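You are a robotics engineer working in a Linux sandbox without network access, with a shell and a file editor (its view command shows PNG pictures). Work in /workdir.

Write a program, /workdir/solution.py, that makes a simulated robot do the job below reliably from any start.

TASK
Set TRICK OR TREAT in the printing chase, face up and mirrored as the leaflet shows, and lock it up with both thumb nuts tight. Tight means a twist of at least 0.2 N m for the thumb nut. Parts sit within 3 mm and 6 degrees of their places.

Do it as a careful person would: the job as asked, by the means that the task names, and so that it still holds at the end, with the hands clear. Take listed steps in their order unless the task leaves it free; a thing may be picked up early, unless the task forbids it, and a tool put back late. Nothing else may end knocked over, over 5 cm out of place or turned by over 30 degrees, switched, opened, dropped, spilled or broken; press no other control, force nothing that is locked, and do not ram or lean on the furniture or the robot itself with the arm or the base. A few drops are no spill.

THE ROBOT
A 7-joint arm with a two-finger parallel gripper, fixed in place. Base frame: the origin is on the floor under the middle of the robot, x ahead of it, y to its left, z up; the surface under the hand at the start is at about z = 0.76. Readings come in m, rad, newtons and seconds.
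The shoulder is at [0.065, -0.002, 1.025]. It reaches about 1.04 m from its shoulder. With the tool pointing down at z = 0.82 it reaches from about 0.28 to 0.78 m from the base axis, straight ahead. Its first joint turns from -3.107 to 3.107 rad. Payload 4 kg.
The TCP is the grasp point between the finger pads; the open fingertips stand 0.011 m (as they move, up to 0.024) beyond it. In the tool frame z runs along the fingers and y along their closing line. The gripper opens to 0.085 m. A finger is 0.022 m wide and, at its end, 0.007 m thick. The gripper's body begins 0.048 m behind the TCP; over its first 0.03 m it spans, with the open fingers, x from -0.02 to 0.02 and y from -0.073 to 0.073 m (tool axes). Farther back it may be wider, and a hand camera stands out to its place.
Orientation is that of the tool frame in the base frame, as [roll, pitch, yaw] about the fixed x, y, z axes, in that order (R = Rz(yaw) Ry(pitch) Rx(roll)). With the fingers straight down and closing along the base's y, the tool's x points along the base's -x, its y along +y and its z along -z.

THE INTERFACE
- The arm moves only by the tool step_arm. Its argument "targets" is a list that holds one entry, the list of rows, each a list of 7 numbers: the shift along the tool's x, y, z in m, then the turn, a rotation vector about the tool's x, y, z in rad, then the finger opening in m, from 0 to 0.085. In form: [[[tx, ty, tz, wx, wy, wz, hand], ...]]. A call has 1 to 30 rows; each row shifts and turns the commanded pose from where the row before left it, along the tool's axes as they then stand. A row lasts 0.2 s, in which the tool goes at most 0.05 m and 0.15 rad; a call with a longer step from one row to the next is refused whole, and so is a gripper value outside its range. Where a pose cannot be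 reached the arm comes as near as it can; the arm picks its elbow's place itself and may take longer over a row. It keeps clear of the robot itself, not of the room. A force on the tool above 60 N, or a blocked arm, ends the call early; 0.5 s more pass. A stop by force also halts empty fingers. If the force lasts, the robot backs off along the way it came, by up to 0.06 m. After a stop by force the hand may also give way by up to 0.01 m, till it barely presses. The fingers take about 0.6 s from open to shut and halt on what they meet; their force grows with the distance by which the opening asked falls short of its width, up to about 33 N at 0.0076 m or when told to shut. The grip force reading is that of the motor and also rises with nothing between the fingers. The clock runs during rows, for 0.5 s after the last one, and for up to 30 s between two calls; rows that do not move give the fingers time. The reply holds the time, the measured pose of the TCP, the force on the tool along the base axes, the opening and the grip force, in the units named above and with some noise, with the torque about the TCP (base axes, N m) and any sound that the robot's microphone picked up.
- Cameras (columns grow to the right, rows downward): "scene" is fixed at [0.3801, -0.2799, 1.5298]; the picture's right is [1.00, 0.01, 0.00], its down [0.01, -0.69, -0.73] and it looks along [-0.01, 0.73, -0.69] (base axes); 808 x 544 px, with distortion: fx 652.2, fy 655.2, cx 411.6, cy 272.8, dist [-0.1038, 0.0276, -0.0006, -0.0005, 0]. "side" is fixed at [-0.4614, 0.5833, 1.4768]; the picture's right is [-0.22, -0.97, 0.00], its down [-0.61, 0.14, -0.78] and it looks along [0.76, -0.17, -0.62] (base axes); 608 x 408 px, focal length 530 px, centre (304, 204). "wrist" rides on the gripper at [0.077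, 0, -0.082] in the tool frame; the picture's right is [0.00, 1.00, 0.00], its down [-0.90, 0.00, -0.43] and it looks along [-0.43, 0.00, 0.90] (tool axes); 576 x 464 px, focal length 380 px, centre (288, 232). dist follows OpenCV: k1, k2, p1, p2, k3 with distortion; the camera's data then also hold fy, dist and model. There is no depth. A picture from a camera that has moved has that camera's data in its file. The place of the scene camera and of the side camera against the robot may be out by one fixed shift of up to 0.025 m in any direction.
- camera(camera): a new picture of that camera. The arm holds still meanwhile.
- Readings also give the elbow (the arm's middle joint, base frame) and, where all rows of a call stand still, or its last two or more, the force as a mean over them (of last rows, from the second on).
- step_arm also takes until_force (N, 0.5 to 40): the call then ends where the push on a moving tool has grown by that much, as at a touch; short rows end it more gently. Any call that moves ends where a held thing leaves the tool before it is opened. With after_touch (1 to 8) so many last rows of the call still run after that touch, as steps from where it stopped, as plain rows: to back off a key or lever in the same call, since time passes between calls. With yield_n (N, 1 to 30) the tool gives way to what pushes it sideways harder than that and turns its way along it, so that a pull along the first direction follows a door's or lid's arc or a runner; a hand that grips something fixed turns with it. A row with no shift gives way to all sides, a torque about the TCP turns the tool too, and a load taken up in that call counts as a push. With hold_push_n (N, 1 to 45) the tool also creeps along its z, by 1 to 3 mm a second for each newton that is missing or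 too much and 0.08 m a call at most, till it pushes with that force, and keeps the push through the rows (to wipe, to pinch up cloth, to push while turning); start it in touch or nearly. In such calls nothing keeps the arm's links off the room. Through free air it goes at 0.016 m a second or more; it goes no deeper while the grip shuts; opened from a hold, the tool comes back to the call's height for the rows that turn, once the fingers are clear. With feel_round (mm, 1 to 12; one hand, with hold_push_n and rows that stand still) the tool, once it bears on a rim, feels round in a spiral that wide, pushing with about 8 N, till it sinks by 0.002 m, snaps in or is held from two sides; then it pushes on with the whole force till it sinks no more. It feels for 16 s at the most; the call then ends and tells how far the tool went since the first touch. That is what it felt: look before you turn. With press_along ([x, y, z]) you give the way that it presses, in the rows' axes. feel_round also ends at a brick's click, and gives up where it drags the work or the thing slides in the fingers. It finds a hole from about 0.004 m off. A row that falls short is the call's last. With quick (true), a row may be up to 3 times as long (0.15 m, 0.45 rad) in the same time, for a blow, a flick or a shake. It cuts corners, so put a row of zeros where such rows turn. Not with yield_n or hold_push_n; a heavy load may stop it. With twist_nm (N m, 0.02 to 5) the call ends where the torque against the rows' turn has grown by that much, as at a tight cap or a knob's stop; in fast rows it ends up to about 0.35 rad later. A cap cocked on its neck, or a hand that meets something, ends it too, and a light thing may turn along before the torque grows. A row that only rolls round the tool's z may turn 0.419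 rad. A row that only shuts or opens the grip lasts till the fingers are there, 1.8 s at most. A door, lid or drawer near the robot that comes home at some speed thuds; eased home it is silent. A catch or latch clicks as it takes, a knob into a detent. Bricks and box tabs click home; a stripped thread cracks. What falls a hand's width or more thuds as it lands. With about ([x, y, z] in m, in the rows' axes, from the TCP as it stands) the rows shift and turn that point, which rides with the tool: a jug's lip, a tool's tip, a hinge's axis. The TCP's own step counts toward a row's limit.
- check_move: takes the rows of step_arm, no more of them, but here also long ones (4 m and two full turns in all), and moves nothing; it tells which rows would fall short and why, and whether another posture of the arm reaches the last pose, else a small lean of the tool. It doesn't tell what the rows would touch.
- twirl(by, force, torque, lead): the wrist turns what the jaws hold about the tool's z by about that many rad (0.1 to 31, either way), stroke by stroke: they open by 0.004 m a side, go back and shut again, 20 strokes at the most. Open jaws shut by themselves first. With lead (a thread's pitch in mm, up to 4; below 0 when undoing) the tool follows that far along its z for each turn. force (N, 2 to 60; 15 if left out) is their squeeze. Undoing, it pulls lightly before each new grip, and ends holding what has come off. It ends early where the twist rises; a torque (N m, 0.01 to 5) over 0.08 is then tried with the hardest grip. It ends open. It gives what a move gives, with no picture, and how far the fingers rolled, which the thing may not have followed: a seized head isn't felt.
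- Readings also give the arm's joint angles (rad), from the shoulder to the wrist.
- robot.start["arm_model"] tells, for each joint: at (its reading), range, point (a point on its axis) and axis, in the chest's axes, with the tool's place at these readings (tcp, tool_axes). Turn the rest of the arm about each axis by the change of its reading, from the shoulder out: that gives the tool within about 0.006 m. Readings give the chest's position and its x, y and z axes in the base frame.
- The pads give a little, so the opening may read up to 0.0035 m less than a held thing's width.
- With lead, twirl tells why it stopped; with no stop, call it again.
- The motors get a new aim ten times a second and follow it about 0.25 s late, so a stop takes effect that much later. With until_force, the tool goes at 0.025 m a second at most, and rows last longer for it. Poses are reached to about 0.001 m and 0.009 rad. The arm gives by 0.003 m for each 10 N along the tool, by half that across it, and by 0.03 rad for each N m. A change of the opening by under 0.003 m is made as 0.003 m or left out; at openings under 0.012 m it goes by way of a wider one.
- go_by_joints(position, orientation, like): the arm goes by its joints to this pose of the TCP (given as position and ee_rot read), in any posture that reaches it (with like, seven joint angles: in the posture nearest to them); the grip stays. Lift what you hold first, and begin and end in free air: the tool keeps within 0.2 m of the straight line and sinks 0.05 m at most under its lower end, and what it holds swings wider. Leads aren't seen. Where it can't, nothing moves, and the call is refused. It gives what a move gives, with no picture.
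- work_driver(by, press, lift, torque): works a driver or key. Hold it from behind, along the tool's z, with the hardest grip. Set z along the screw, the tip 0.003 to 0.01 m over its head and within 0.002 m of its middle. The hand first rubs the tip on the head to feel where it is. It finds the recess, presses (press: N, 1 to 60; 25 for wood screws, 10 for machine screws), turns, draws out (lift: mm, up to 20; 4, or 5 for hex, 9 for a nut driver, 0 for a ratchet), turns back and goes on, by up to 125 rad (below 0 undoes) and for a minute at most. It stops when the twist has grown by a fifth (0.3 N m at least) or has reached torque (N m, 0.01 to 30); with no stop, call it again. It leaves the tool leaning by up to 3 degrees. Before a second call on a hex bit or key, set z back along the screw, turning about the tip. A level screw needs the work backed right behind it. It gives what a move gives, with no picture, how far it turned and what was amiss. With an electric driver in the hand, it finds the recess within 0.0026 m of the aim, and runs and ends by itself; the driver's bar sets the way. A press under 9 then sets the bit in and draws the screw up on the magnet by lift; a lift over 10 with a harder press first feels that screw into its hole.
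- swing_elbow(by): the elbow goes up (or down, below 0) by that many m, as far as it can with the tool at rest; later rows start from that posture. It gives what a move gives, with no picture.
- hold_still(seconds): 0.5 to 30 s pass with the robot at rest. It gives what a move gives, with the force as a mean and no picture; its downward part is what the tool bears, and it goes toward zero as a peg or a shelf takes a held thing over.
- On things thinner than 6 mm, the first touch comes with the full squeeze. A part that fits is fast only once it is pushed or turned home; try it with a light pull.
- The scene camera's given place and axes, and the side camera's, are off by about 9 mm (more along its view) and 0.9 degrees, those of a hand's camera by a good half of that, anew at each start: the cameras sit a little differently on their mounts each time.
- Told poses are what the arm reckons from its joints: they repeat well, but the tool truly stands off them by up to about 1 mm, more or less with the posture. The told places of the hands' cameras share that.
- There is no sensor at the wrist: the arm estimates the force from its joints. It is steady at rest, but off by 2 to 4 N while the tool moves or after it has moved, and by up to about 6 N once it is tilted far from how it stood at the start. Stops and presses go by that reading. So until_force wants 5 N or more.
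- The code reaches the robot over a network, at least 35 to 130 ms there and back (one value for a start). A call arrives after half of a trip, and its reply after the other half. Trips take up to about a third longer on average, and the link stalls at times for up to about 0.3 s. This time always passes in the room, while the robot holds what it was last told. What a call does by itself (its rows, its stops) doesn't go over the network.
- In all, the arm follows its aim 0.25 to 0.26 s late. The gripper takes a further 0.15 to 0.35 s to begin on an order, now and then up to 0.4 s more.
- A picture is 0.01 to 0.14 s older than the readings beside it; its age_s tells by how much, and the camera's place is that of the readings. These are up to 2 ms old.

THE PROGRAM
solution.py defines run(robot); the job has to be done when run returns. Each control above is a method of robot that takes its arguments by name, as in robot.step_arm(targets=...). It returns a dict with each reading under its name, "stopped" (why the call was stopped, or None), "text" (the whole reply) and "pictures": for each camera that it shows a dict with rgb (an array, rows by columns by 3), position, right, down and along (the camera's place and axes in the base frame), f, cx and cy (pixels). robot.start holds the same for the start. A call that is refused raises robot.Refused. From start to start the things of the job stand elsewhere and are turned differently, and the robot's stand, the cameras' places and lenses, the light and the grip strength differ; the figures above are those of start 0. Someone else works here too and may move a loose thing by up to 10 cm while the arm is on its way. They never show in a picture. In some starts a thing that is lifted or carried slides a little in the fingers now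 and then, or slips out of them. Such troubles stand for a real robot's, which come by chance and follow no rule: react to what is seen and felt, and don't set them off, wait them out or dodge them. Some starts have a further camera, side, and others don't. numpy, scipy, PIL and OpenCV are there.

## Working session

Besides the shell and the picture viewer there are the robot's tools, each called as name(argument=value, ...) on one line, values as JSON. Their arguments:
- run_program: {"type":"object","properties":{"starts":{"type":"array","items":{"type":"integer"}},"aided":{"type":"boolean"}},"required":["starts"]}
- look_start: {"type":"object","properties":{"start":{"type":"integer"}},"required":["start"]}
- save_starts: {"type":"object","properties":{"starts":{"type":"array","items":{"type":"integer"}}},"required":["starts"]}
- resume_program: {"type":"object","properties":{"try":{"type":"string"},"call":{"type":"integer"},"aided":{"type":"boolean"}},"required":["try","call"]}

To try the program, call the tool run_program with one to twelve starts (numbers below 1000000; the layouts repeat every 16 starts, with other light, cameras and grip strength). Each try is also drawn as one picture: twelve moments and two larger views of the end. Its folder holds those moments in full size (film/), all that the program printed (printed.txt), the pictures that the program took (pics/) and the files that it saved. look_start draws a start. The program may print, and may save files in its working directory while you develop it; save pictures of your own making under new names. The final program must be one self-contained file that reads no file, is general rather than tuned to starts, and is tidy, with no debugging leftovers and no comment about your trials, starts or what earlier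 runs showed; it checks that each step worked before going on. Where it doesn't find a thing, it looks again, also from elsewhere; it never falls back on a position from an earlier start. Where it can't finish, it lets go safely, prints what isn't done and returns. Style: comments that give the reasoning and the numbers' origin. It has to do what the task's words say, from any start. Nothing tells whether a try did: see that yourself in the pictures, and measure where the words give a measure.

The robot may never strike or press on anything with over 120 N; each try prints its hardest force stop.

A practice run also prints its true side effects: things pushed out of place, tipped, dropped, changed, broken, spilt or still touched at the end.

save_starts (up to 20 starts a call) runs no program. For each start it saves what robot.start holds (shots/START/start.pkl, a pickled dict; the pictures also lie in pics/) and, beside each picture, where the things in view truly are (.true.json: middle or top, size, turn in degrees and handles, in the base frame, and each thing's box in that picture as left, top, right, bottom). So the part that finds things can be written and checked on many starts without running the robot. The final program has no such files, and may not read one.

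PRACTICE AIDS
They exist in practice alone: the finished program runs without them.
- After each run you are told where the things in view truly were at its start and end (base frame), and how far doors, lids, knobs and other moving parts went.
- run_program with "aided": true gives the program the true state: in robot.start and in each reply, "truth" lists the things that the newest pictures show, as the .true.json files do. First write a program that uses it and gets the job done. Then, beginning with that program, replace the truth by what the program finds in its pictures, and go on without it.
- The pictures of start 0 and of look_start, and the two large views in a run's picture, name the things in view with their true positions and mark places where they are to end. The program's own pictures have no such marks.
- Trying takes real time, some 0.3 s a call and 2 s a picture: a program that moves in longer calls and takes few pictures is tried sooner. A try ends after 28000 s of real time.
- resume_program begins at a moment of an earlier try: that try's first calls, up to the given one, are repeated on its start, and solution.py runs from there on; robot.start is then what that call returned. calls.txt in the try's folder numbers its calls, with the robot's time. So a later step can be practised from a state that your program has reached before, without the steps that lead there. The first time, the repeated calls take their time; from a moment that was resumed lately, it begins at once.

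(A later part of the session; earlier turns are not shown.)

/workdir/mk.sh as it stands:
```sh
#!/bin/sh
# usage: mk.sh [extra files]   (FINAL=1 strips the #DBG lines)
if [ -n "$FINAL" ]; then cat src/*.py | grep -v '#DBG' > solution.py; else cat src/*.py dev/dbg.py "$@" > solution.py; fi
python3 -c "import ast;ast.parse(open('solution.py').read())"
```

```bash
cd /workdir && cat src/f_parts.py; cat dev/dbg.py; cat dev/t_plan.py; cat dev/rep.py
```

```text
# ---------------------------------------------------------------------------------- the parts

class Part:
    """A thing in a pose, and how well the pictures bore that out."""

    def __init__(self, name, place, merit=1.0):
        self.name, self.shape, self.place, self.merit = name, SHAPES[name], place, merit

    @property
    def middle(self):
        return apply(self.place, self.shape.middle)

    @property
    def lean(self):
        return angle(self.place[:3, 2], Z)

    @property
    def doubt(self):
        """The merit under which a fit is doubtful. Bright steel takes on the colours round it."""
        return 0.38 if self.name == "lock" else 0.52

    def gap(self, points):
        return self.shape.gap(apply(inverse(self.place), points))

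    @property
    def crust(self):
        return apply(self.place, crust(self.name))

    def covers(self, spot):
        return self.gap(spot + span(0, 0.03, 0.005)[:, None] * Z).min() < 0.006


@functools.cache
def crust(name):
    """Points about a millimetre apart all over a thing, which for type includes its raised face."""
    shape = SHAPES[name]
    points = np.vstack([grid(*[span(a, b, 1 * MM) for a, b in zip(solid.min(0), solid.max(0))])
                        for solid in shape.solids])
    points = points[np.abs(shape.gap(points) + 0.45 * MM) < 0.55 * MM]
    return points * [1, 1, FACE / BODY if name in GLYPHS else 1]


UPRIGHT, TIPPED, ANYHOW = range(3)


@functools.cache
def rests(name, manner):
    """Rotations in which a part may lie: upright, tipped over, or anyhow (as on other things).

    The first two also come leaning a little, as on the board's edge.
    """
    if name == "nut" or manner == ANYHOW:
        ups = [turn(way * Z) @ turn(slope * X) @ Z for slope in span(0, np.pi, 15 * DEG)
               for way in np.linspace(0, 2 * np.pi, int(1.5 + 22 * np.sin(slope)), endpoint=False)]
        if name == "nut":
            return np.array([swing_onto(Z, up) for up in ups])
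        return np.array([turn(yaw * DEG * Z) @ swing_onto(up, Z)
                         for up in ups for yaw in range(0, 360, 15)])
    sides = [X, -X, Y, -Y, -Z] if manner == TIPPED else [Z]
    step, lean = (5, 5) if name in ("bar", "lock") else (12, 15)
    whole = 180 if name in TWO_WAY else 360
    leans = [np.eye(3)] + [turn(lean * DEG * turn(way * DEG * Z)[0]) for way in range(0, 360, 90)]
    return np.array([tilt @ turn(yaw * DEG * Z) @ swing_onto(side, Z)
                     for side in sides for tilt in leans for yaw in range(0, whole, step)])


def rivals(part, names):
    """Names and poses that would look much like a part's, its own among them."""
    if part.name in GLYPHS:
        flips = [np.eye(4)] + [pose(turn(np.pi * X), BODY * MM * Z)] * int(part.lean > 1)
        return [(name, part.place @ flip @ pose(turn(yaw * Z))) for name in GLYPHS if name in names
                for flip in flips for yaw in (0, np.pi)]
    along = {"bar": X, "lock": Y, "nut": Z}[part.name] * part.shape.radius
    return [(part.name, part.place @ pose(position=share * along)) for share in span(-0.48, 0.48, 0.06)]


def nearest_views(views, spot, count):
    """The views that show a spot largest and with most room round it."""
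    ring = spot + np.c_[circle(0, 0, 0.025, 8), np.zeros(8)]
    shares = np.array([view.sees(ring).mean() for view in views])
    order = np.argsort([-share ** 2 / norm(view.eye - spot) for share, view in zip(shares, views)])
    return [views[k] for k in order[:count] if shares[k] > 0.4]


class Finder:
    """Finds parts on and round the board.

    A true fit has a merit of 0.6 to 0.9, and a fit to some other thing one of 0.5 at most.
    """

    def __init__(self, board, views):
        self.board = board
        spots = apply(board, grid(span(-0.35, 0.35, 0.01), span(-0.1, 0.1, 0.01), [BOARD_TOP]))
        self.wood = np.median(np.vstack([sample(v.rgb, v.project(spots))[v.sees(spots)]
                                         for v in views]), axis=0)

    def ground(self, points):
        """The height of the board or the table under points."""
        local = apply(inverse(self.board), points)
        return self.board[2, 3] + BOARD_TOP * (np.abs(local[..., :2]) < BOARD_HALF).all(-1)

    def heaps(self, points, known):
        """Spots over which many surface points stand that no known thing explains, densest first."""
        on_board = self.ground(points) > self.board[2, 3]
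        height = points[:, 2] - self.board[2, 3]
        points = points[(height > 0.011) & (height < np.where(on_board, 0.075, 0.04))]
        for part in known:
            points = points[part.gap(points) > 0.004]
        flat, spots = cKDTree(points[:, :2]), []
        density = flat.query_ball_point(points[:, :2], 0.012, return_length=True)
        while density.max(initial=0) >= 15:
            spot = points[flat.query_ball_point(points[density.argmax(), :2], 0.014)].mean(0)
            spots.append(np.r_[spot[:2], self.ground(spot)])
            density[flat.query_ball_point(spot[:2], 0.02) + [density.argmax()]] = 0
        return spots

    def measure(self, name, place, views, others, shown=None, **options):
        """Fit a part, from a pose that is nearly right. A share of its edges has to be shown."""
        shape, hiding = SHAPES[name], [(other.shape, other.place) for other in others]
        place = fit(shape, place, views, hiding, **options)
        edges, colours, seen = agreement(shape, place, views, self.wood, hiding)
        corners = apply(place, shape.corners)
        sunk = max([(self.ground(corners) - corners[:, 2]).max()]
                   + [-other.gap(corners).min() for other in others])
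        return Part(name, place, (0.6 * edges + 0.4 * colours)
                    * min(1, seen / (shown or min(0.25, 0.1 * len(views))))
                    - np.clip(50 * (sunk - 0.0045), 0, 0.5))

    def likeliest(self, guesses, views, others, **options):
        # With its face out of sight a block has fewer edges to match, which flatters it.
        return max((self.measure(name, place, views, others, **options) for name, place in guesses),
                   key=lambda part: part.merit - 0.05 * (part.lean > 1), default=None)

    def levels(self, spot, others):
        """Heights above the ground at which a thing near a spot might rest on others."""
        near = np.vstack([other.crust[::15] for other in others])
        tallest = near[norm((near - spot)[:, :2]) < 0.03, 2].max(initial=spot[2]) - spot[2]
        return span(0, tallest, 0.006) if tallest > 0.005 else ()

    def identify(self, spot, names, views, others, manner, wide):
        """The likeliest part, of some names, for a thing near a spot on the ground."""
        views = nearest_views(views, spot + 0.015 * Z, 4)
        levels = self.levels(spot, others) if manner == ANYHOW else [0]
        guesses = []
        for name in sorted(set(names)) if views and len(levels) else ():
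            shape = SHAPES[name]
            reach = (1.0 if name == "bar" else 0.7) * shape.radius + wide
            offsets = span(-reach, reach, 0.07 * shape.radius)
            spots = spot + grid(offsets, offsets, levels)
            for kind in {UPRIGHT, manner} if name not in ("nut", "bar") or manner == ANYHOW else {UPRIGHT}:
                rotations = rests(name, kind)
                for batch in np.array_split(rotations, 1 + len(rotations) // 1000):
                    guesses += [(score, name, place)
                                for score, place in search(shape, batch, spots, views[:3], self.wood)]
        guesses.sort(key=lambda guess: -guess[0])
        part = self.likeliest([guess[1:] for guess in guesses[:6 + 6 * (manner == ANYHOW)]], views, others,
                              reaches=(6, 4, 3, 2, 1.5))
        if part and part.merit > 0.45:
            part = self.settle(self.likeliest(rivals(part, names), views, others), views, others)
        return part

    def settle(self, part, views, others):
        """A part that is nearly flat on even ground is quite flat; pictures can't tell so finely."""
        place, corners = part.place, apply(part.place, part.shape.corners)
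        up = np.round(place[2, :3] * 0.55)
        if norm(up) != 1 or angle(place[2, :3], up) > (12 if part.name == "nut" else 4) * DEG:
            return part
        if np.ptp(self.ground(corners[corners[:, 2] < corners[:, 2].min() + 0.005])) > 0:
            return part
        level = swing_onto(place[:3, :3] @ up, self.board[:3, 2]) @ place[:3, :3]
        flat = self.measure(part.name, pose(level, part.middle - level @ part.shape.middle), views,
                            others, slack=(0.01, 0.01, 0.01, 1e-4, 1e-4, 0.3))
        return flat if flat.merit > part.merit - 0.1 else part

    def find(self, names, spots, views, known, wide=0.0, least=0.54):
        """Find as many of the named parts as the pictures show near these spots.

        The clear cases go first, which leaves few names to try in every awkward pose.
        """
        names, found, doubtful = list(names), [], []

        def accept(part):
            if part.name in names and all(p.gap(part.middle) > 0.003 for p in known + found):
                names.remove(part.name)
                found.append(part)

        for manner in (UPRIGHT, TIPPED, ANYHOW):
            left = [spot for spot in spots if not any(part.covers(spot) for part in found + doubtful)]
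            for spot in left[:4] * (len(names) < 4) if manner == ANYHOW else spots:
                if names and not any(part.covers(spot) for part in found):
                    part = self.identify(spot, names, views, known + found, manner, wide)
                    if part and part.merit > (0.64, 0.78, 0.7)[manner]:
                        accept(part)
                    elif part and part.merit > least and manner != UPRIGHT:
                        doubtful.append(part)
        for part in sorted(doubtful, key=lambda part: -part.merit):
            accept(part)
        return found


import pickle, time
np.set_printoptions(suppress=True, linewidth=200, precision=2)
_LOG = []
def say(*a):
    with open('log.txt', 'a') as f: print(*a, file=f)
def six(a, b, axes=None):
    axes = a[:3, :3] if axes is None else axes
    return np.r_[(b - a)[:3, 3] @ axes / MM, turn_between(a, b) @ axes / DEG].round(2)
def keep(job, tag, views, **more):
    state = dict(tag=tag, views=[(v.rgb, v.tool, v.opening, v.focus, v.centre) for v in views], mount=job.arm.mount, **more)
    with open('kept.pkl', 'ab') as f: pickle.dump(state, f)
def dump(job):
    say(f"-- done {len(job.done)} #{job.arm.calls}")
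    pickle.dump(dict(mount=job.arm.mount, told_mount=job.arm.told_mount, chase=job.chase.place, wood=job.finder.wood, bench=job.bench.heights.astype(np.float16),
        loose=[(p.name, p.place, p.merit) for p in job.loose], done=set(job.done), board=job.board), open(f'state{job.arm.calls}.pkl', 'wb'))

def resume(robot, run, n, s):
    now = robot.start
    start = pickle.load(open(f'/workdir/shots/{s}/start.pkl', 'rb'))
    robot.start = start
    job = Job(robot); arm = job.arm
    st = pickle.load(open(f'/workdir/runs/{run}/state{n}.pkl', 'rb'))
    arm.mount, arm.told_mount = st['mount'], st['told_mount']
    if 'position' not in now: now = robot.hold_still(seconds=0.5)
    arm.note(now); arm.aim = arm.told; arm.opening = arm.width
    job.chase = Part('chase', st['chase']); job.board = st['board']
    job.finder = Finder.__new__(Finder); job.finder.board, job.finder.wood = job.board, st['wood']
    job.bench = Terrain(job.board, st['bench'].astype(np.float32))
    job.loose = [Part(*p) for p in st['loose']]; job.done = set(st['done']); arm.calls = n
    job.remap(); arm.picture()
    return job
exec(open('dev/off.py').read())
K=Kinematics(pickle.load(open('shots/0/start.pkl','rb')))
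for s in map(int,sys.argv[1:]):
    V,m,C=load(s); t=time.time(); board=C@inverse(CHASE_ON_BOARD)
    P=np.load(f'data/p{s}.npy'); parts=[Part(*p) for p in pickle.load(open(f'data/f{s}.pkl','rb'))]
    for p in parts: P=P[p.gap(P)>.009]
    bench=Terrain.surveyed(board,P).plus(Part('chase',C).crust); done=[]; out=[]
    for slot in forme():
        goals=alike(slot.name,C@slot.place)
        def pl(p): return Planner(K,bench.plus(np.vstack([q.crust for q in parts+done if q is not p]))).plan(p,goals)
        cands=[(pl(p),p) for p in parts if p.name==slot.name]
        plan,p=max(cands,key=lambda c:(c[0] is not None, c[0] and c[0].last))
        txt=''
        for i in range(4):
            if plan is None: txt+=' NONE'; break
            tl=lambda T: round(angle((T@plan.hold)[:3,2],-Z)/DEG)
            gap=round((plan.opening-plan.width)/2e-3,1)
            if plan.last:
                if gap<6 or tl(plan.place)>6 or tl(p.place)>26: txt+=f' d{tl(p.place)}>{tl(plan.place)}g{gap:g}'
                break
            txt+=f' [L{p.lean/DEG:.0f} r{norm(p.middle[:2]):.2f} {tl(p.place)}>{tl(plan.place)}g{gap:g}w{plan.width*1e3:.0f}]'
            p.place=plan.place; plan=pl(p)
        if txt: out.append(slot.name+txt+';')
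        parts.remove(p); done.append(Part(slot.name,goals[0]))
    print(s,'%.0fs'%(time.time()-t),*out,flush=True)
"""compact report of runs: rep.py 020"""
import sys,glob,re,os
import numpy as np
for r in sorted(glob.glob(f'/workdir/runs/{sys.argv[1]}*')):
    if not os.path.exists(r+'/log.txt'): print(r,'no log'); continue
    L=open(r+'/log.txt').read().split('\n')
    def col(tag,i): return np.array([float(l.split()[i]) for l in L if l.startswith(tag)] or [np.nan])
    sets=[l for l in L if l.startswith('  set')]
    off=np.array([[float(x) for x in l[l.index('[')+1:l.index(']')].split()] for l in sets] or [[0]*6])
    m=[(float(l.split()[3]),l.split()[1]) for l in sets]
    ch=col('  chase',1)
    print(os.path.basename(r),'picks',sum(l.startswith('pick') for l in L),'downs',sum(l.startswith('  down #') for l in L),'slid',sum('SLID' in l for l in L),
      'set min',min([x for x in m if x[1]!='lock'] or [0]),min([x for x in m if x[1]=='lock'] or [0]),'off',np.abs(off[:,:2]).max(0),'chase',ch.min(),'hand',col('  in hand',2).min(),'twirl',[l.split()[3] for l in L if l.startswith('  twirl') and 'None' not in l],[l.split()[1] for l in L if l.startswith('  snug')])
    for l in L:
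        if l.startswith('FAILED') or (l.startswith('stock') and 'missing []' not in l): print('    ',l[:110])
```

```bash
cd /workdir && export OMP_NUM_THREADS=1 OPENCV_FOR_THREADS_NUM=1; ls data | tr '\n' ' '; echo; (python3 dev/t_plan.py 0 1 2 3 4 5 6 > /tmp/a.txt 2>&1 &  python3 dev/t_plan.py 8 9 10 12 13 14 7 11 > /tmp/b.txt 2>&1; wait); cat /tmp/a.txt /tmp/b.txt | cut -c1-400
```

```text
c0.pkl c1.pkl c10.pkl c11.pkl c12.pkl c13.pkl c14.pkl c15.pkl c2.pkl c3.pkl c4.pkl c5.pkl c6.pkl c7.pkl c8.pkl c9.pkl col.pkl f0.pkl f1.pkl f10.pkl f11.pkl f12.pkl f13.pkl f16.pkl f17.pkl f18.pkl f19.pkl f2.pkl f20.pkl f21.pkl f22.pkl f23.pkl f24.pkl f25.pkl f26.pkl f28.pkl f29.pkl f3.pkl f30.pkl f4.pkl f5.pkl f6.pkl f7.pkl f8.pkl f9.pkl p0.npy p1.npy p10.npy p11.npy p12.npy p13.npy p14.npy p15.npy p16.npy p17.npy p18.npy p19.npy p2.npy p20.npy p21.npy p22.npy p23.npy p24.npy p25.npy p26.npy p28.npy p29.npy p3.npy p30.npy p4.npy p5.npy p6.npy p7.npy p8.npy p9.npy s0.pkl s1.pkl s10.pkl s11.pkl s12.pkl s13.pkl s14.pkl s15.pkl s16.pkl s17.pkl s18.pkl s19.pkl s2.pkl s20.pkl s21.pkl s22.pkl s23.pkl s24.pkl s25.pkl s26.pkl s28.pkl s29.pkl s3.pkl s30.pkl s4.pkl s5.pkl s6.pkl s7.pkl s8.pkl s9.pkl 
Traceback (most recent call last):
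  File "/workdir/dev/t_plan.py", line 4, in <module>
    V,m,C=load(s); t=time.time(); board=C@inverse(CHASE_ON_BOARD)
          ~~~~^^^
  File "<string>", line 6, in load
ValueError: not enough values to unpack (expected 4, got 2)
Traceback (most recent call last):
  File "/workdir/dev/t_plan.py", line 4, in <module>
    V,m,C=load(s); t=time.time(); board=C@inverse(CHASE_ON_BOARD)
          ~~~~^^^
  File "<string>", line 6, in load
ValueError: not enough values to unpack (expected 4, got 2)
```

```bash
cd /workdir && export OMP_NUM_THREADS=1 OPENCV_FOR_THREADS_NUM=1; cat dev/off.py; (python3 dev/t_plan.py 16 17 18 19 20 21 22  > /tmp/a.txt 2>&1 &  python3 dev/t_plan.py 23 24 25 26 28 29 30 > /tmp/b.txt 2>&1; wait); cat /tmp/a.txt /tmp/b.txt | cut -c1-500
```

```text
import glob,pickle,json,time,sys
for f in sorted(glob.glob('/workdir/src/*.py')): exec(compile(open(f).read(),f,'exec'))
np.set_printoptions(suppress=True,linewidth=170,precision=3)
ORDER=['bar','bar']+'K C I R T pumpkin R O bat T A E R T'.split()
def load(s):
    L,m,C,n=pickle.load(open(f'/workdir/data/s{s}.pkl','rb'))
    return [mkview(*l,m) for l in L],m,C
def mkview(rgb,tool,opening,focus,centre,m):
    v=View.__new__(View); v.rgb,v.tool,v.opening,v.focus,v.centre=rgb,tool,opening,focus,centre; v.tone=tone_of(rgb); v.mount_at(m); return v
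NEW=[16,17,18,19,20,21,22,23,24,25,26,28,29,30]
def truth(s):
    T=json.load(open(f'/workdir/shots/{s%16}/pics/000_scene.true.json'))['things']; assert len(T)==16,len(T)
    return list(zip(ORDER,T))
def draw(v,things,k=2,box=None,size=None,gamma=.75):
    im=(255*(v.rgb[:,:,::-1]/255.)**gamma).astype(np.uint8)
    U=[v.project(apply(p,s.edges[in_sight(s,p,v)[0],:3])) for s,p in things]
    if box is None:
        s,p=things[0]; c=v.project(apply(p,s.middle)); h=1.5*s.radius*v.focus/norm(v.eye-p[:3,3]); box=(c[0]-h,c[1]-h,2*h,2*h)
        if size: k=size/(2*h)
    im=cv2.warpAffine(im,np.array([[k,0,-k*box[0]],[0,k,-k*box[1]]],float),(int(round(box[2]*k)),int(round(box[3]*k))),flags=cv2.INTER_CUBIC)
    for uv in U:
        for q in (uv-box[:2])*k:
            if np.abs(q).max()<1e4: cv2.circle(im,(int(q[0]*16),int(q[1]*16)),10,(0,255,0),-1,cv2.LINE_AA,4)
    return im
def sheet(ims,n,name='/workdir/view/a.png'):
    ims=list(ims)+[np.zeros_like(ims[0])]*(-len(ims)%n)
    cv2.imwrite(name,np.vstack([np.hstack(ims[i:i+n]) for i in range(0,len(ims),n)]))
16 1s K d10>18g6; T d12>12g6;
17 3s C [L14 r0.80 24>30g6w30]; bat [L17 r0.75 17>30g6w29]; A [L0 r0.76 12>12g6w21]; R [L0 r0.84 36>36g6w30]; lock d18>18g6;
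18 1s bar d12>12g6; pumpkin d6>18g6; R d12>12g4;
19 5s O d19>12g6; R d18>12g6; T [L2 r0.42 2>0g6w20]; nut [L137 r0.68 22>24g6w14] [L180 r0.58 48>42g6w14] [L90 r0.58 48>42g6w25];
20 3s bar [L0 r0.81 6>6g6w16]; I [L0 r0.65 12>12g6w14]; bat d7>18g6; A [L18 r0.68 8>12g6w21]; E [L14 r0.83 33>30g6w30]; R [L20 r0.91 29>48g6w22]; nut [L134 r0.72 32>42g6w14] [L90 r0.55 36>54g6w25];
21 3s I d16>12g6; T [L0 r0.75 12>12g6w20]; R [L0 r0.81 36>36g4w30]; T [L18 r0.71 13>30g6w20];
22 1s O d15>12g6; bat d5>12g6; E [L22 r0.73 23>30g6w16]; T [L90 r0.78 18>18g6w30] [L90 r0.66 36>54g6w30]; lock [L1 r0.81 24>24g6w24];
23 5s bar [L0 r0.75 6>6g6w16]; pumpkin [L12 r0.71 13>18g6w25]; bat d25>12g6; T d12>12g6; nut [L180 r0.84 48>42g6w14] [L90 r0.55 48>42g6w25]; nut [L180 r0.91 48>42g6w14] [L90 r0.55 48>42g6w25];
24 4s K [L12 r0.77 16>24g6w24]; I [L0 r0.83 24>24g6w30]; bat [L17 r0.70 8>24g6w29]; R [L0 r0.81 18>18g6w22]; T [L15 r0.72 15>30g6w20];
25 2s C [L90 r0.73 6>6g6w30] [L90 r0.65 36>54g6w30]; O d4>18g6; bat [L0 r0.85 24>24g2.5w30]; R [L16 r0.77 11>24g6w22]; T [L0 r0.75 12>12g6w20]; nut [L66 r0.71 16>8g6w25] [L70 r0.65 25>48g6w25];
26 2s K d19>12g6; bat [L15 r0.79 24>30g6w30]; R [L0 r0.80 24>24g6w22]; T [L90 r0.73 18>18g6w30] [L90 r0.63 42>48g6w30]; lock [L2 r0.79 18>18g6w14];
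28 1s K [L13 r0.70 3>12g6w24]; R d18>18g6; bat [L13 r0.76 5>18g6w29]; T d12>12g6; T [L90 r0.67 0>0g6w30] [L90 r0.59 36>54g6w30];
29 2s T [L22 r0.70 8>30g6w20]; T [L0 r0.84 30>30g4w20]; T [L90 r0.72 18>18g6w30] [L90 r0.58 48>42g6w30]; lock d11>12g6;
30 2s C d13>12g6; I [L16 r0.77 14>30g6w14]; T [L1 r0.79 13>12g6w20]; A [L74 r0.76 10>6g6w30] [L90 r0.61 36>54g6w30]; T NONE;
```

```bash
cd /workdir && ./mk.sh && cp -r src bak/src_021
```

```text
(no output)
```

run_program(starts=[31,34])

```text
start 31: the program ran to its end; ended at 1924 s after 1067 calls; force stops 0; side effects: none; picture: runs/021_start31/film.png
truly, at the start (base frame, m): spacing bar middle [0.72, 0.187, 0.773], turned 119.0 degrees; spacing bar middle [0.686, 0.298, 0.773], turned 36.0 degrees; wood letter block middle [0.388, 0.597, 0.776], turned 112.0 degrees; wood letter block middle [0.331, 0.564, 0.778], turned -53.0 degrees; wood letter block middle [0.45, 0.237, 0.778], turned -38.0 degrees; wood letter block middle [0.567, 0.404, 0.778], turned 94.0 degrees; wood letter block middle [0.532, 0.457, 0.775], turned -30.0 degrees; pumpkin block middle [0.438, 0.55, 0.776], turned 63.0 degrees; wood letter block middle [0.251, 0.7, 0.778], turned 117.0 degrees; wood letter block middle [0.744, 0.242, 0.776], turned 3.0 degrees; bat block middle [0.306, 0.603, 0.778], turned -122.0 degrees; wood letter block middle [0.266, 0.448, 0.778], turned -15.0 degrees; wood letter block middle [0.189, 0.517, 0.778], turned 43.0 degrees; wood letter block middle [0.54, 0.328, 0.778], turned 179.0 degrees; wood letter block middle [0.474, 0.512, 0.776], turned -53.0 degrees; wood letter block middle [0.304, 0.338, 0.776], turned 128.0 degrees
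truly, at the end (base frame, m): spacing bar middle [0.427, 0.42, 0.78], turned -45.0 degrees; spacing bar middle [0.394, 0.387, 0.78], turned 135.0 degrees; wood letter block middle [0.417, 0.463, 0.788], turned -45.0 degrees; wood letter block middle [0.432, 0.448, 0.788], turned -45.0 degrees; wood letter block middle [0.444, 0.437, 0.788], turned 135.0 degrees; wood letter block middle [0.4, 0.413, 0.788], turned -45.0 degrees; wood letter block middle [0.405, 0.343, 0.788], turned -45.0 degrees; pumpkin block middle [0.384, 0.43, 0.788], turned -45.0 degrees; wood letter block middle [0.456, 0.424, 0.788], turned -45.0 degrees; wood letter block middle [0.416, 0.397, 0.788], turned -45.0 degrees; bat block middle [0.435, 0.379, 0.788], turned -45.0 degrees; wood letter block middle [0.471, 0.409, 0.788], turned -45.0 degrees; wood letter block middle [0.364, 0.384, 0.788], turned -45.0 degrees; wood letter block middle [0.377, 0.371, 0.788], turned -45.0 degrees; wood letter block middle [0.39, 0.357, 0.788], turned -45.0 degrees; wood letter block middle [0.349, 0.399, 0.788], turned -45.0 degrees
Trying again: the fingers shut to 20 mm, not 30.
Trying again: the part slipped out of the fingers.
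Trying again: the lock didn't go down into its place.
Trying again: the lock didn't go down into its place.
Trying again: the lock didn't go down into its place.
Trying again: the lock didn't go down into its place.
Trying again: the lock didn't go down into its place.
Trying again: the lock didn't go down into its place.
Not finished: the lock didn't go down into its place. Still to do: lock, nut, nut.

start 34: the program ran to its end; ended at 1431 s after 594 calls; force stops 0; side effects: none; picture: runs/021_start34/film.png
truly, at the start (base frame, m): spacing bar middle [0.667, 0.318, 0.772], turned 158.0 degrees; spacing bar middle [0.485, 0.224, 0.773], turned 135.0 degrees; wood letter block middle [0.267, 0.48, 0.778], turned 16.0 degrees; wood letter block middle [0.109, 0.659, 0.778], turned 147.0 degrees; wood letter block middle [0.208, 0.461, 0.778], turned 180.0 degrees; wood letter block middle [0.542, 0.247, 0.778], turned -69.0 degrees; wood letter block middle [0.443, 0.527, 0.778], turned 167.0 degrees; pumpkin block middle [0.272, 0.366, 0.775], turned -142.0 degrees; wood letter block middle [0.044, 0.665, 0.772], turned -53.0 degrees; wood letter block middle [0.673, 0.185, 0.776], turned 22.0 degrees; bat block middle [0.274, 0.591, 0.778], turned -103.0 degrees; wood letter block middle [0.069, 0.711, 0.772], turned 149.0 degrees; wood letter block middle [0.27, 0.662, 0.778], turned -126.0 degrees; wood letter block middle [0.423, 0.295, 0.778], turned 107.0 degrees; wood letter block middle [0.282, 0.719, 0.772], turned -64.0 degrees; wood letter block middle [0.377, 0.591, 0.778], turned 102.0 degrees
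truly, at the end (base frame, m): spacing bar middle [0.359, 0.421, 0.78], turned -45.0 degrees; spacing bar middle [0.392, 0.455, 0.78], turned -45.0 degrees; wood letter block middle [0.381, 0.498, 0.788], turned -45.0 degrees; wood letter block middle [0.397, 0.483, 0.788], turned -45.0 degrees; wood letter block middle [0.408, 0.471, 0.788], turned -45.0 degrees; wood letter block middle [0.355, 0.392, 0.788], turned -44.0 degrees; wood letter block middle [0.37, 0.377, 0.788], turned -44.0 degrees; pumpkin block middle [0.349, 0.465, 0.788], turned -45.0 degrees; wood letter block middle [0.366, 0.448, 0.788], turned -45.0 degrees; wood letter block middle [0.382, 0.432, 0.788], turned 135.0 degrees; bat block middle [0.401, 0.414, 0.788], turned -45.0 degrees; wood letter block middle [0.436, 0.443, 0.788], turned -45.0 degrees; wood letter block middle [0.328, 0.419, 0.788], turned -45.0 degrees; wood letter block middle [0.342, 0.406, 0.788], turned -44.0 degrees; wood letter block middle [0.421, 0.458, 0.788], turned -45.0 degrees; wood letter block middle [0.314, 0.433, 0.788], turned -45.0 degrees
Trying again: the fingers shut to 20 mm, not 30.
The forme is set and locked up.
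```

```bash
cd /workdir; python3 dev/rep.py 021; grep -n "pick lock" -A22 runs/021_start31/log.txt | head -90 | cut -c1-170
```

```text
021_start31 picks 29 downs 29 slid 3 set min (0.65, 'O') 0 off [1.55 0.54] chase 0.43 hand 0.32 twirl [] []
     FAILED the fingers shut to 20 mm, not 30 #445 t=774
     FAILED the part slipped out of the fingers #540 t=933
     FAILED the lock didn't go down into its place #667 t=1163
     FAILED the lock didn't go down into its place #729 t=1280
     FAILED the lock didn't go down into its place #800 t=1419
     FAILED the lock didn't go down into its place #872 t=1559
     FAILED the lock didn't go down into its place #936 t=1677
     FAILED the lock didn't go down into its place #995 t=1788
     FAILED the lock didn't go down into its place #1058 t=1906
021_start34 picks 20 downs 20 slid 1 set min (0.66, 'O') (0.48, 'lock') off [1.93 0.65] chase 0.59 hand 0.52 twirl ['37.94', '37.68'] ['0.506', '0.332']
     FAILED the fingers shut to 20 mm, not 30 #267 t=492
279:pick lock lean 3 last True tilt 3 t=1123 #647 seen lock 0.53 [ 0.09  0.54 -0.31 -0.11 -0.08  0.11]
280-  width 24.0 of 24.0 [ 0.54 -0.47  0.21 -0.07 -0.12 -0.1 ] [ 0.3 -0.1  0.7]
281-  in hand 0.43 [ 0.19  0.03  0.02 -0.02  0.08  0.08] or 0.54 [-0.01 -0.17  1.3   0.17  2.16  0.14]
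282-  SLID
283-  chase 0.67 [ 0.52  0.99 -0.06 -0.    0.   -0.16]
284-  part [-0.88 -0.83 38.81 -0.24  1.96  0.06] room 3.1
285-  in hand 0.53 [ 0.03 -0.02 -0.01  0.01  0.    0.  ] or 0.53 [ 0.03 -0.02 -0.01  0.01  0.    0.  ]
286-  chase 0.75 [ 5.45 -0.16 -0.06  0.   -0.    0.06]
287-  part [-5.49  0.28 28.27  0.02  0.17  0.06] room 3.1
288-   stop step_arm stopped in row 10: the force on the tool changed by as much as was asked; the commanded pose now lies on the row's line, as far along as the tool got
289-  down #663 [ 0.2   0.66 20.06  0.04  0.15 -0.  ] [-0.6 -1.1 -1.7]
290-   stop step_arm stopped in row 5: the force on the tool changed by as much as was asked; the commanded pose now lies on the row's line, as far along as the tool got 
291-  down #665 [ 0.76  0.24 20.06  0.04  0.15 -0.  ] [-0.8 -1.1 -0.4]
292-   stop step_arm stopped in row 5: the force on the tool changed by as much as was asked; the commanded pose now lies on the row's line, as far along as the tool got 
293-  home [ 0.06 -0.05 20.26  0.04  0.15 -0.  ] [ 0.1 -1.   0.4]
294-FAILED the lock didn't go down into its place #667 t=1163
295-   resync [-0.45  0.38 -1.43 -0.2  -0.24 -0.05]
296-  in hand 0.59 [-0.08  0.01  0.05 -0.02 -0.04  0.02] or 0.59 [-0.08  0.01  0.05 -0.02 -0.04  0.02]
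297-   stop step_arm stopped in row 14: the force on the tool changed by as much as was asked; the commanded pose now lies on the row's line, as far along as the tool got
298-  down [ 0.17 -0.02  0.47 -0.06  0.12 -0.06] [-0.3 -1.7 -1.6]
299-close: [] 4 #689 t=1212
300-stock: missing [] [('nut', 0.73, 0), ('nut', 0.69, 3), ('lock', 0.69, 0)]
301-  chase 0.43 [-5.33 -0.87  0.06  0.   -0.    0.52]
--
318:pick lock lean 0 last True tilt 0 t=1253 #713 seen lock 0.65 [ 1.16  0.23 -0.32  0.01  0.06 -0.11]
319-  width 24.0 of 24.0 [ 0.18 -0.26 -0.04 -0.06 -0.07 -0.02] [ 0.3 -1.4 -0.6]
320-  in hand 0.53 [-0.63 -0.06 -0.04  0.01 -0.04 -0.  ] or 0.53 [-0.63 -0.06 -0.04  0.01 -0.04 -0.  ]
321-  chase 0.63 [ 0.2   0.81  0.03 -0.    0.   -0.45]
322-  part [ 0.32  0.65 39.76 -0.11  0.13  0.78] room 3.2
323-  in hand 0.53 [ 0.06  0.01 -0.05 -0.   -0.02 -0.02] or 0.53 [ 0.06  0.01 -0.05 -0.   -0.02 -0.02]
324-  chase 0.78 [ 4.49 -0.01 -0.08 -0.    0.   -0.03]
325-  part [-4.64  0.23 28.17 -0.1   0.12  0.38] room 3.3
326-   stop step_arm stopped in row 10: the force on the tool changed by as much as was asked; the commanded pose now lies on the row's line, as far along as the tool got
327-  down #725 [-0.11  0.11 19.56  0.02  0.15  0.24] [-0.4 -0.7  0.1]
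328-   stop step_arm stopped in row 4: the force on the tool changed by as much as was asked; the commanded pose now lies on the row's line, as far along as the tool got 
329-  down #727 [ 0.74 -0.03 19.46  0.02  0.15  0.24] [-0.1 -1.3  0.6]
330-   stop step_arm stopped in row 5: the force on the tool changed by as much as was asked; the commanded pose now lies on the row's line, as far along as the tool got 
331-  home [ 0.38  0.61 19.46  0.02  0.15  0.24] [-0.8 -1.2 -0.1]
332-FAILED the lock didn't go down into its place #729 t=1280
333-   resync [ 0.5   1.46 -0.52  0.08  0.05 -0.35]
334-  in hand 0.59 [-0.05 -0.02 -0.04  0.01 -0.04  0.07] or 0.59 [-0.05 -0.02 -0.04  0.01 -0.04  0.07]
335-   stop step_arm stopped in row 15: the force on the tool changed by as much as was asked; the commanded pose now lies on the row's line, as far along as the tool got
336-  down [-0.37 -1.11 -0.5  -0.11  0.01  0.04] [-0.8 -1.3  2.3]
337-   resync [-0.74 -1.13  0.91 -0.11 -0.33 -0.02]
338-close: [] 4 #752 t=1331
339-stock: missing [] [('nut', 0.73, 0), ('nut', 0.69, 3), ('lock', 0.68, 0)]
340-  chase 0.56 [-5.16 -0.74  0.13  0.   -0.    0.06]
--
357:pick lock lean 0 last True tilt 0 t=1385 #782 seen lock 0.61 [ 0.04  0.81 -0.09  0.03  0.03  0.09]
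358-  width 24.0 of 24.0 [ 0.09 -0.12  0.02  0.15  0.04  0.05] [-1.1 -1.2 -0.2]
359-  in hand 0.59 [-0.03 -0.03 -0.03 -0.03 -0.01  0.12] or 0.59 [-0.03 -0.03 -0.03 -0.03 -0.01  0.12]
360-  chase 0.72 [ 0.48  1.05 -0.06 -0.    0.   -0.17]
361-  part [-0.05 -0.73 39.69  0.13 -0.03  0.2 ] room 3.8
362-  in hand 0.59 [ 0.03  0.   -0.02  0.01 -0.02 -0.01] or 0.59 [ 0.03  0.   -0.02  0.01 -0.02 -0.01]
363-  chase 0.83 [ 4.52 -0.01 -0.02  0.   -0.    0.19]
364-  part [-4.67 -0.6  29.15  0.12 -0.06  0.  ] room 3.9
365-   stop step_arm stopped in row 9: the force on the tool changed by as much as was asked; the commanded pose now lies on the row's line, as far along as the tool got 
366-  down #796 [-0.2   0.62 20.34  0.05 -0.04 -0.09] [-2.  -0.5  0.2]
367-   stop step_arm stopped in row 5: the force on the tool changed by as much as was asked; the commanded pose now lies on the row's line, as far along as the tool got 
368-  down #798 [ 0.01 -0.44 20.44  0.12 -0.04 -0.09] [-2.1  0.1  0.8]
369-   stop step_arm stopped in row 4: the force on the tool changed by as much as was asked; the commanded pose now lies on the row's line, as far along as the tool got 
370-  home [-0.06  0.62 20.44  0.12 -0.04 -0.09] [ 0.3 -0.5 -1.2]
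371-FAILED the lock didn't go down into its place #800 t=1419
372-  in hand 0.59 [-0.04 -0.09  0.01  0.02 -0.05 -0.02] or 0.59 [-0.04 -0.09  0.01  0.02 -0.05 -0.02]
373-   stop step_arm stopped in row 15: the force on the tool changed by as much as was asked; the commanded pose now lies on the row's line, as far along as the tool got
374-  down [ 0.15 -0.23  0.14 -0.03 -0.08 -0.  ] [-0.5 -1.1  0.9]
375-close: [] 4 #824 t=1471
376-stock: missing [] [('nut', 0.73, 0), ('nut', 0.69, 3), ('lock', 0.69, 0)]
377-  chase 0.5 [-5.12 -0.8   0.03  0.   -0.    0.01]
378-  set bar bar 0.85 [-0.04  0.33 -0.25 -0.01 -0.01 -0.02]
379-  set bar bar 0.77 [-0.08 -0.02 -0.19  0.    0.   -0.12]
--
394:pick lock lean 0 last True tilt 0 t=1524 #853 seen lock 0.61 [ 0.01  0.56 -0.13  0.03  0.04  0.08]
395-  width 24.0 of 24.0 [ 0.06  0.56 -0.15  0.04  0.05  0.12] [-0.5 -1.1 -0.5]
396-  in hand 0.56 [-0.37 -0.07 -0.03  0.07 -0.01 -0.02] or 0.56 [-0.37 -0.07 -0.03  0.07 -0.01 -0.02]
397-  chase 0.71 [ 0.5   0.79 -0.06 -0.    0.   -0.11]
398-  part [-0.06 -0.34 40.48 -0.    0.04  0.11] room 3.6
399-  in hand 0.59 [ 0.05 -0.06 -0.02  0.02  0.01  0.02] or 0.59 [ 0.05 -0.06 -0.02  0.02  0.01  0.02]
400-  chase 0.81 [ 4.63 -0.22 -0.02  0.   -0.    0.07]
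401-  part [-4.76 -0.39 27.93 -0.    0.05  0.01] room 3.6
402-   stop step_arm stopped in row 10: the force on the tool changed by as much as was asked; the commanded pose now lies on the row's line, as far along as the tool got
403-  down #868 [ 0.06  0.34 20.02  0.01  0.1  -0.06] [-0.1 -1.4  1.2]
404-   stop step_arm stopped in row 5: the force on the tool changed by as much as was asked; the commanded pose now lies on the row's line, as far along as the tool got 
405-  down #870 [-0.01 -1.   20.22  0.01  0.1  -0.06] [-0.3 -2.2  1.3]
406-   stop step_arm stopped in row 5: the force on the tool changed by as much as was asked; the commanded pose now lies on the row's line, as far along as the tool got 
407-  home [-0.01  0.13 20.22  0.01  0.1  -0.06] [-0.8 -1.5 -1.4]
408-FAILED the lock didn't go down into its place #872 t=1559
409-  in hand 0.58 [-0.07 -0.01  0.02 -0.03 -0.04  0.04] or 0.58 [-0.07 -0.01  0.02 -0.03 -0.04  0.04]
410-   stop step_arm stopped in row 15: the force on the tool changed by as much as was asked; the commanded pose now lies on the row's line, as far along as the tool got
411-  down [-0.38  0.33  0.07 -0.03 -0.05 -0.01] [-0.7 -2.   1.3]
```

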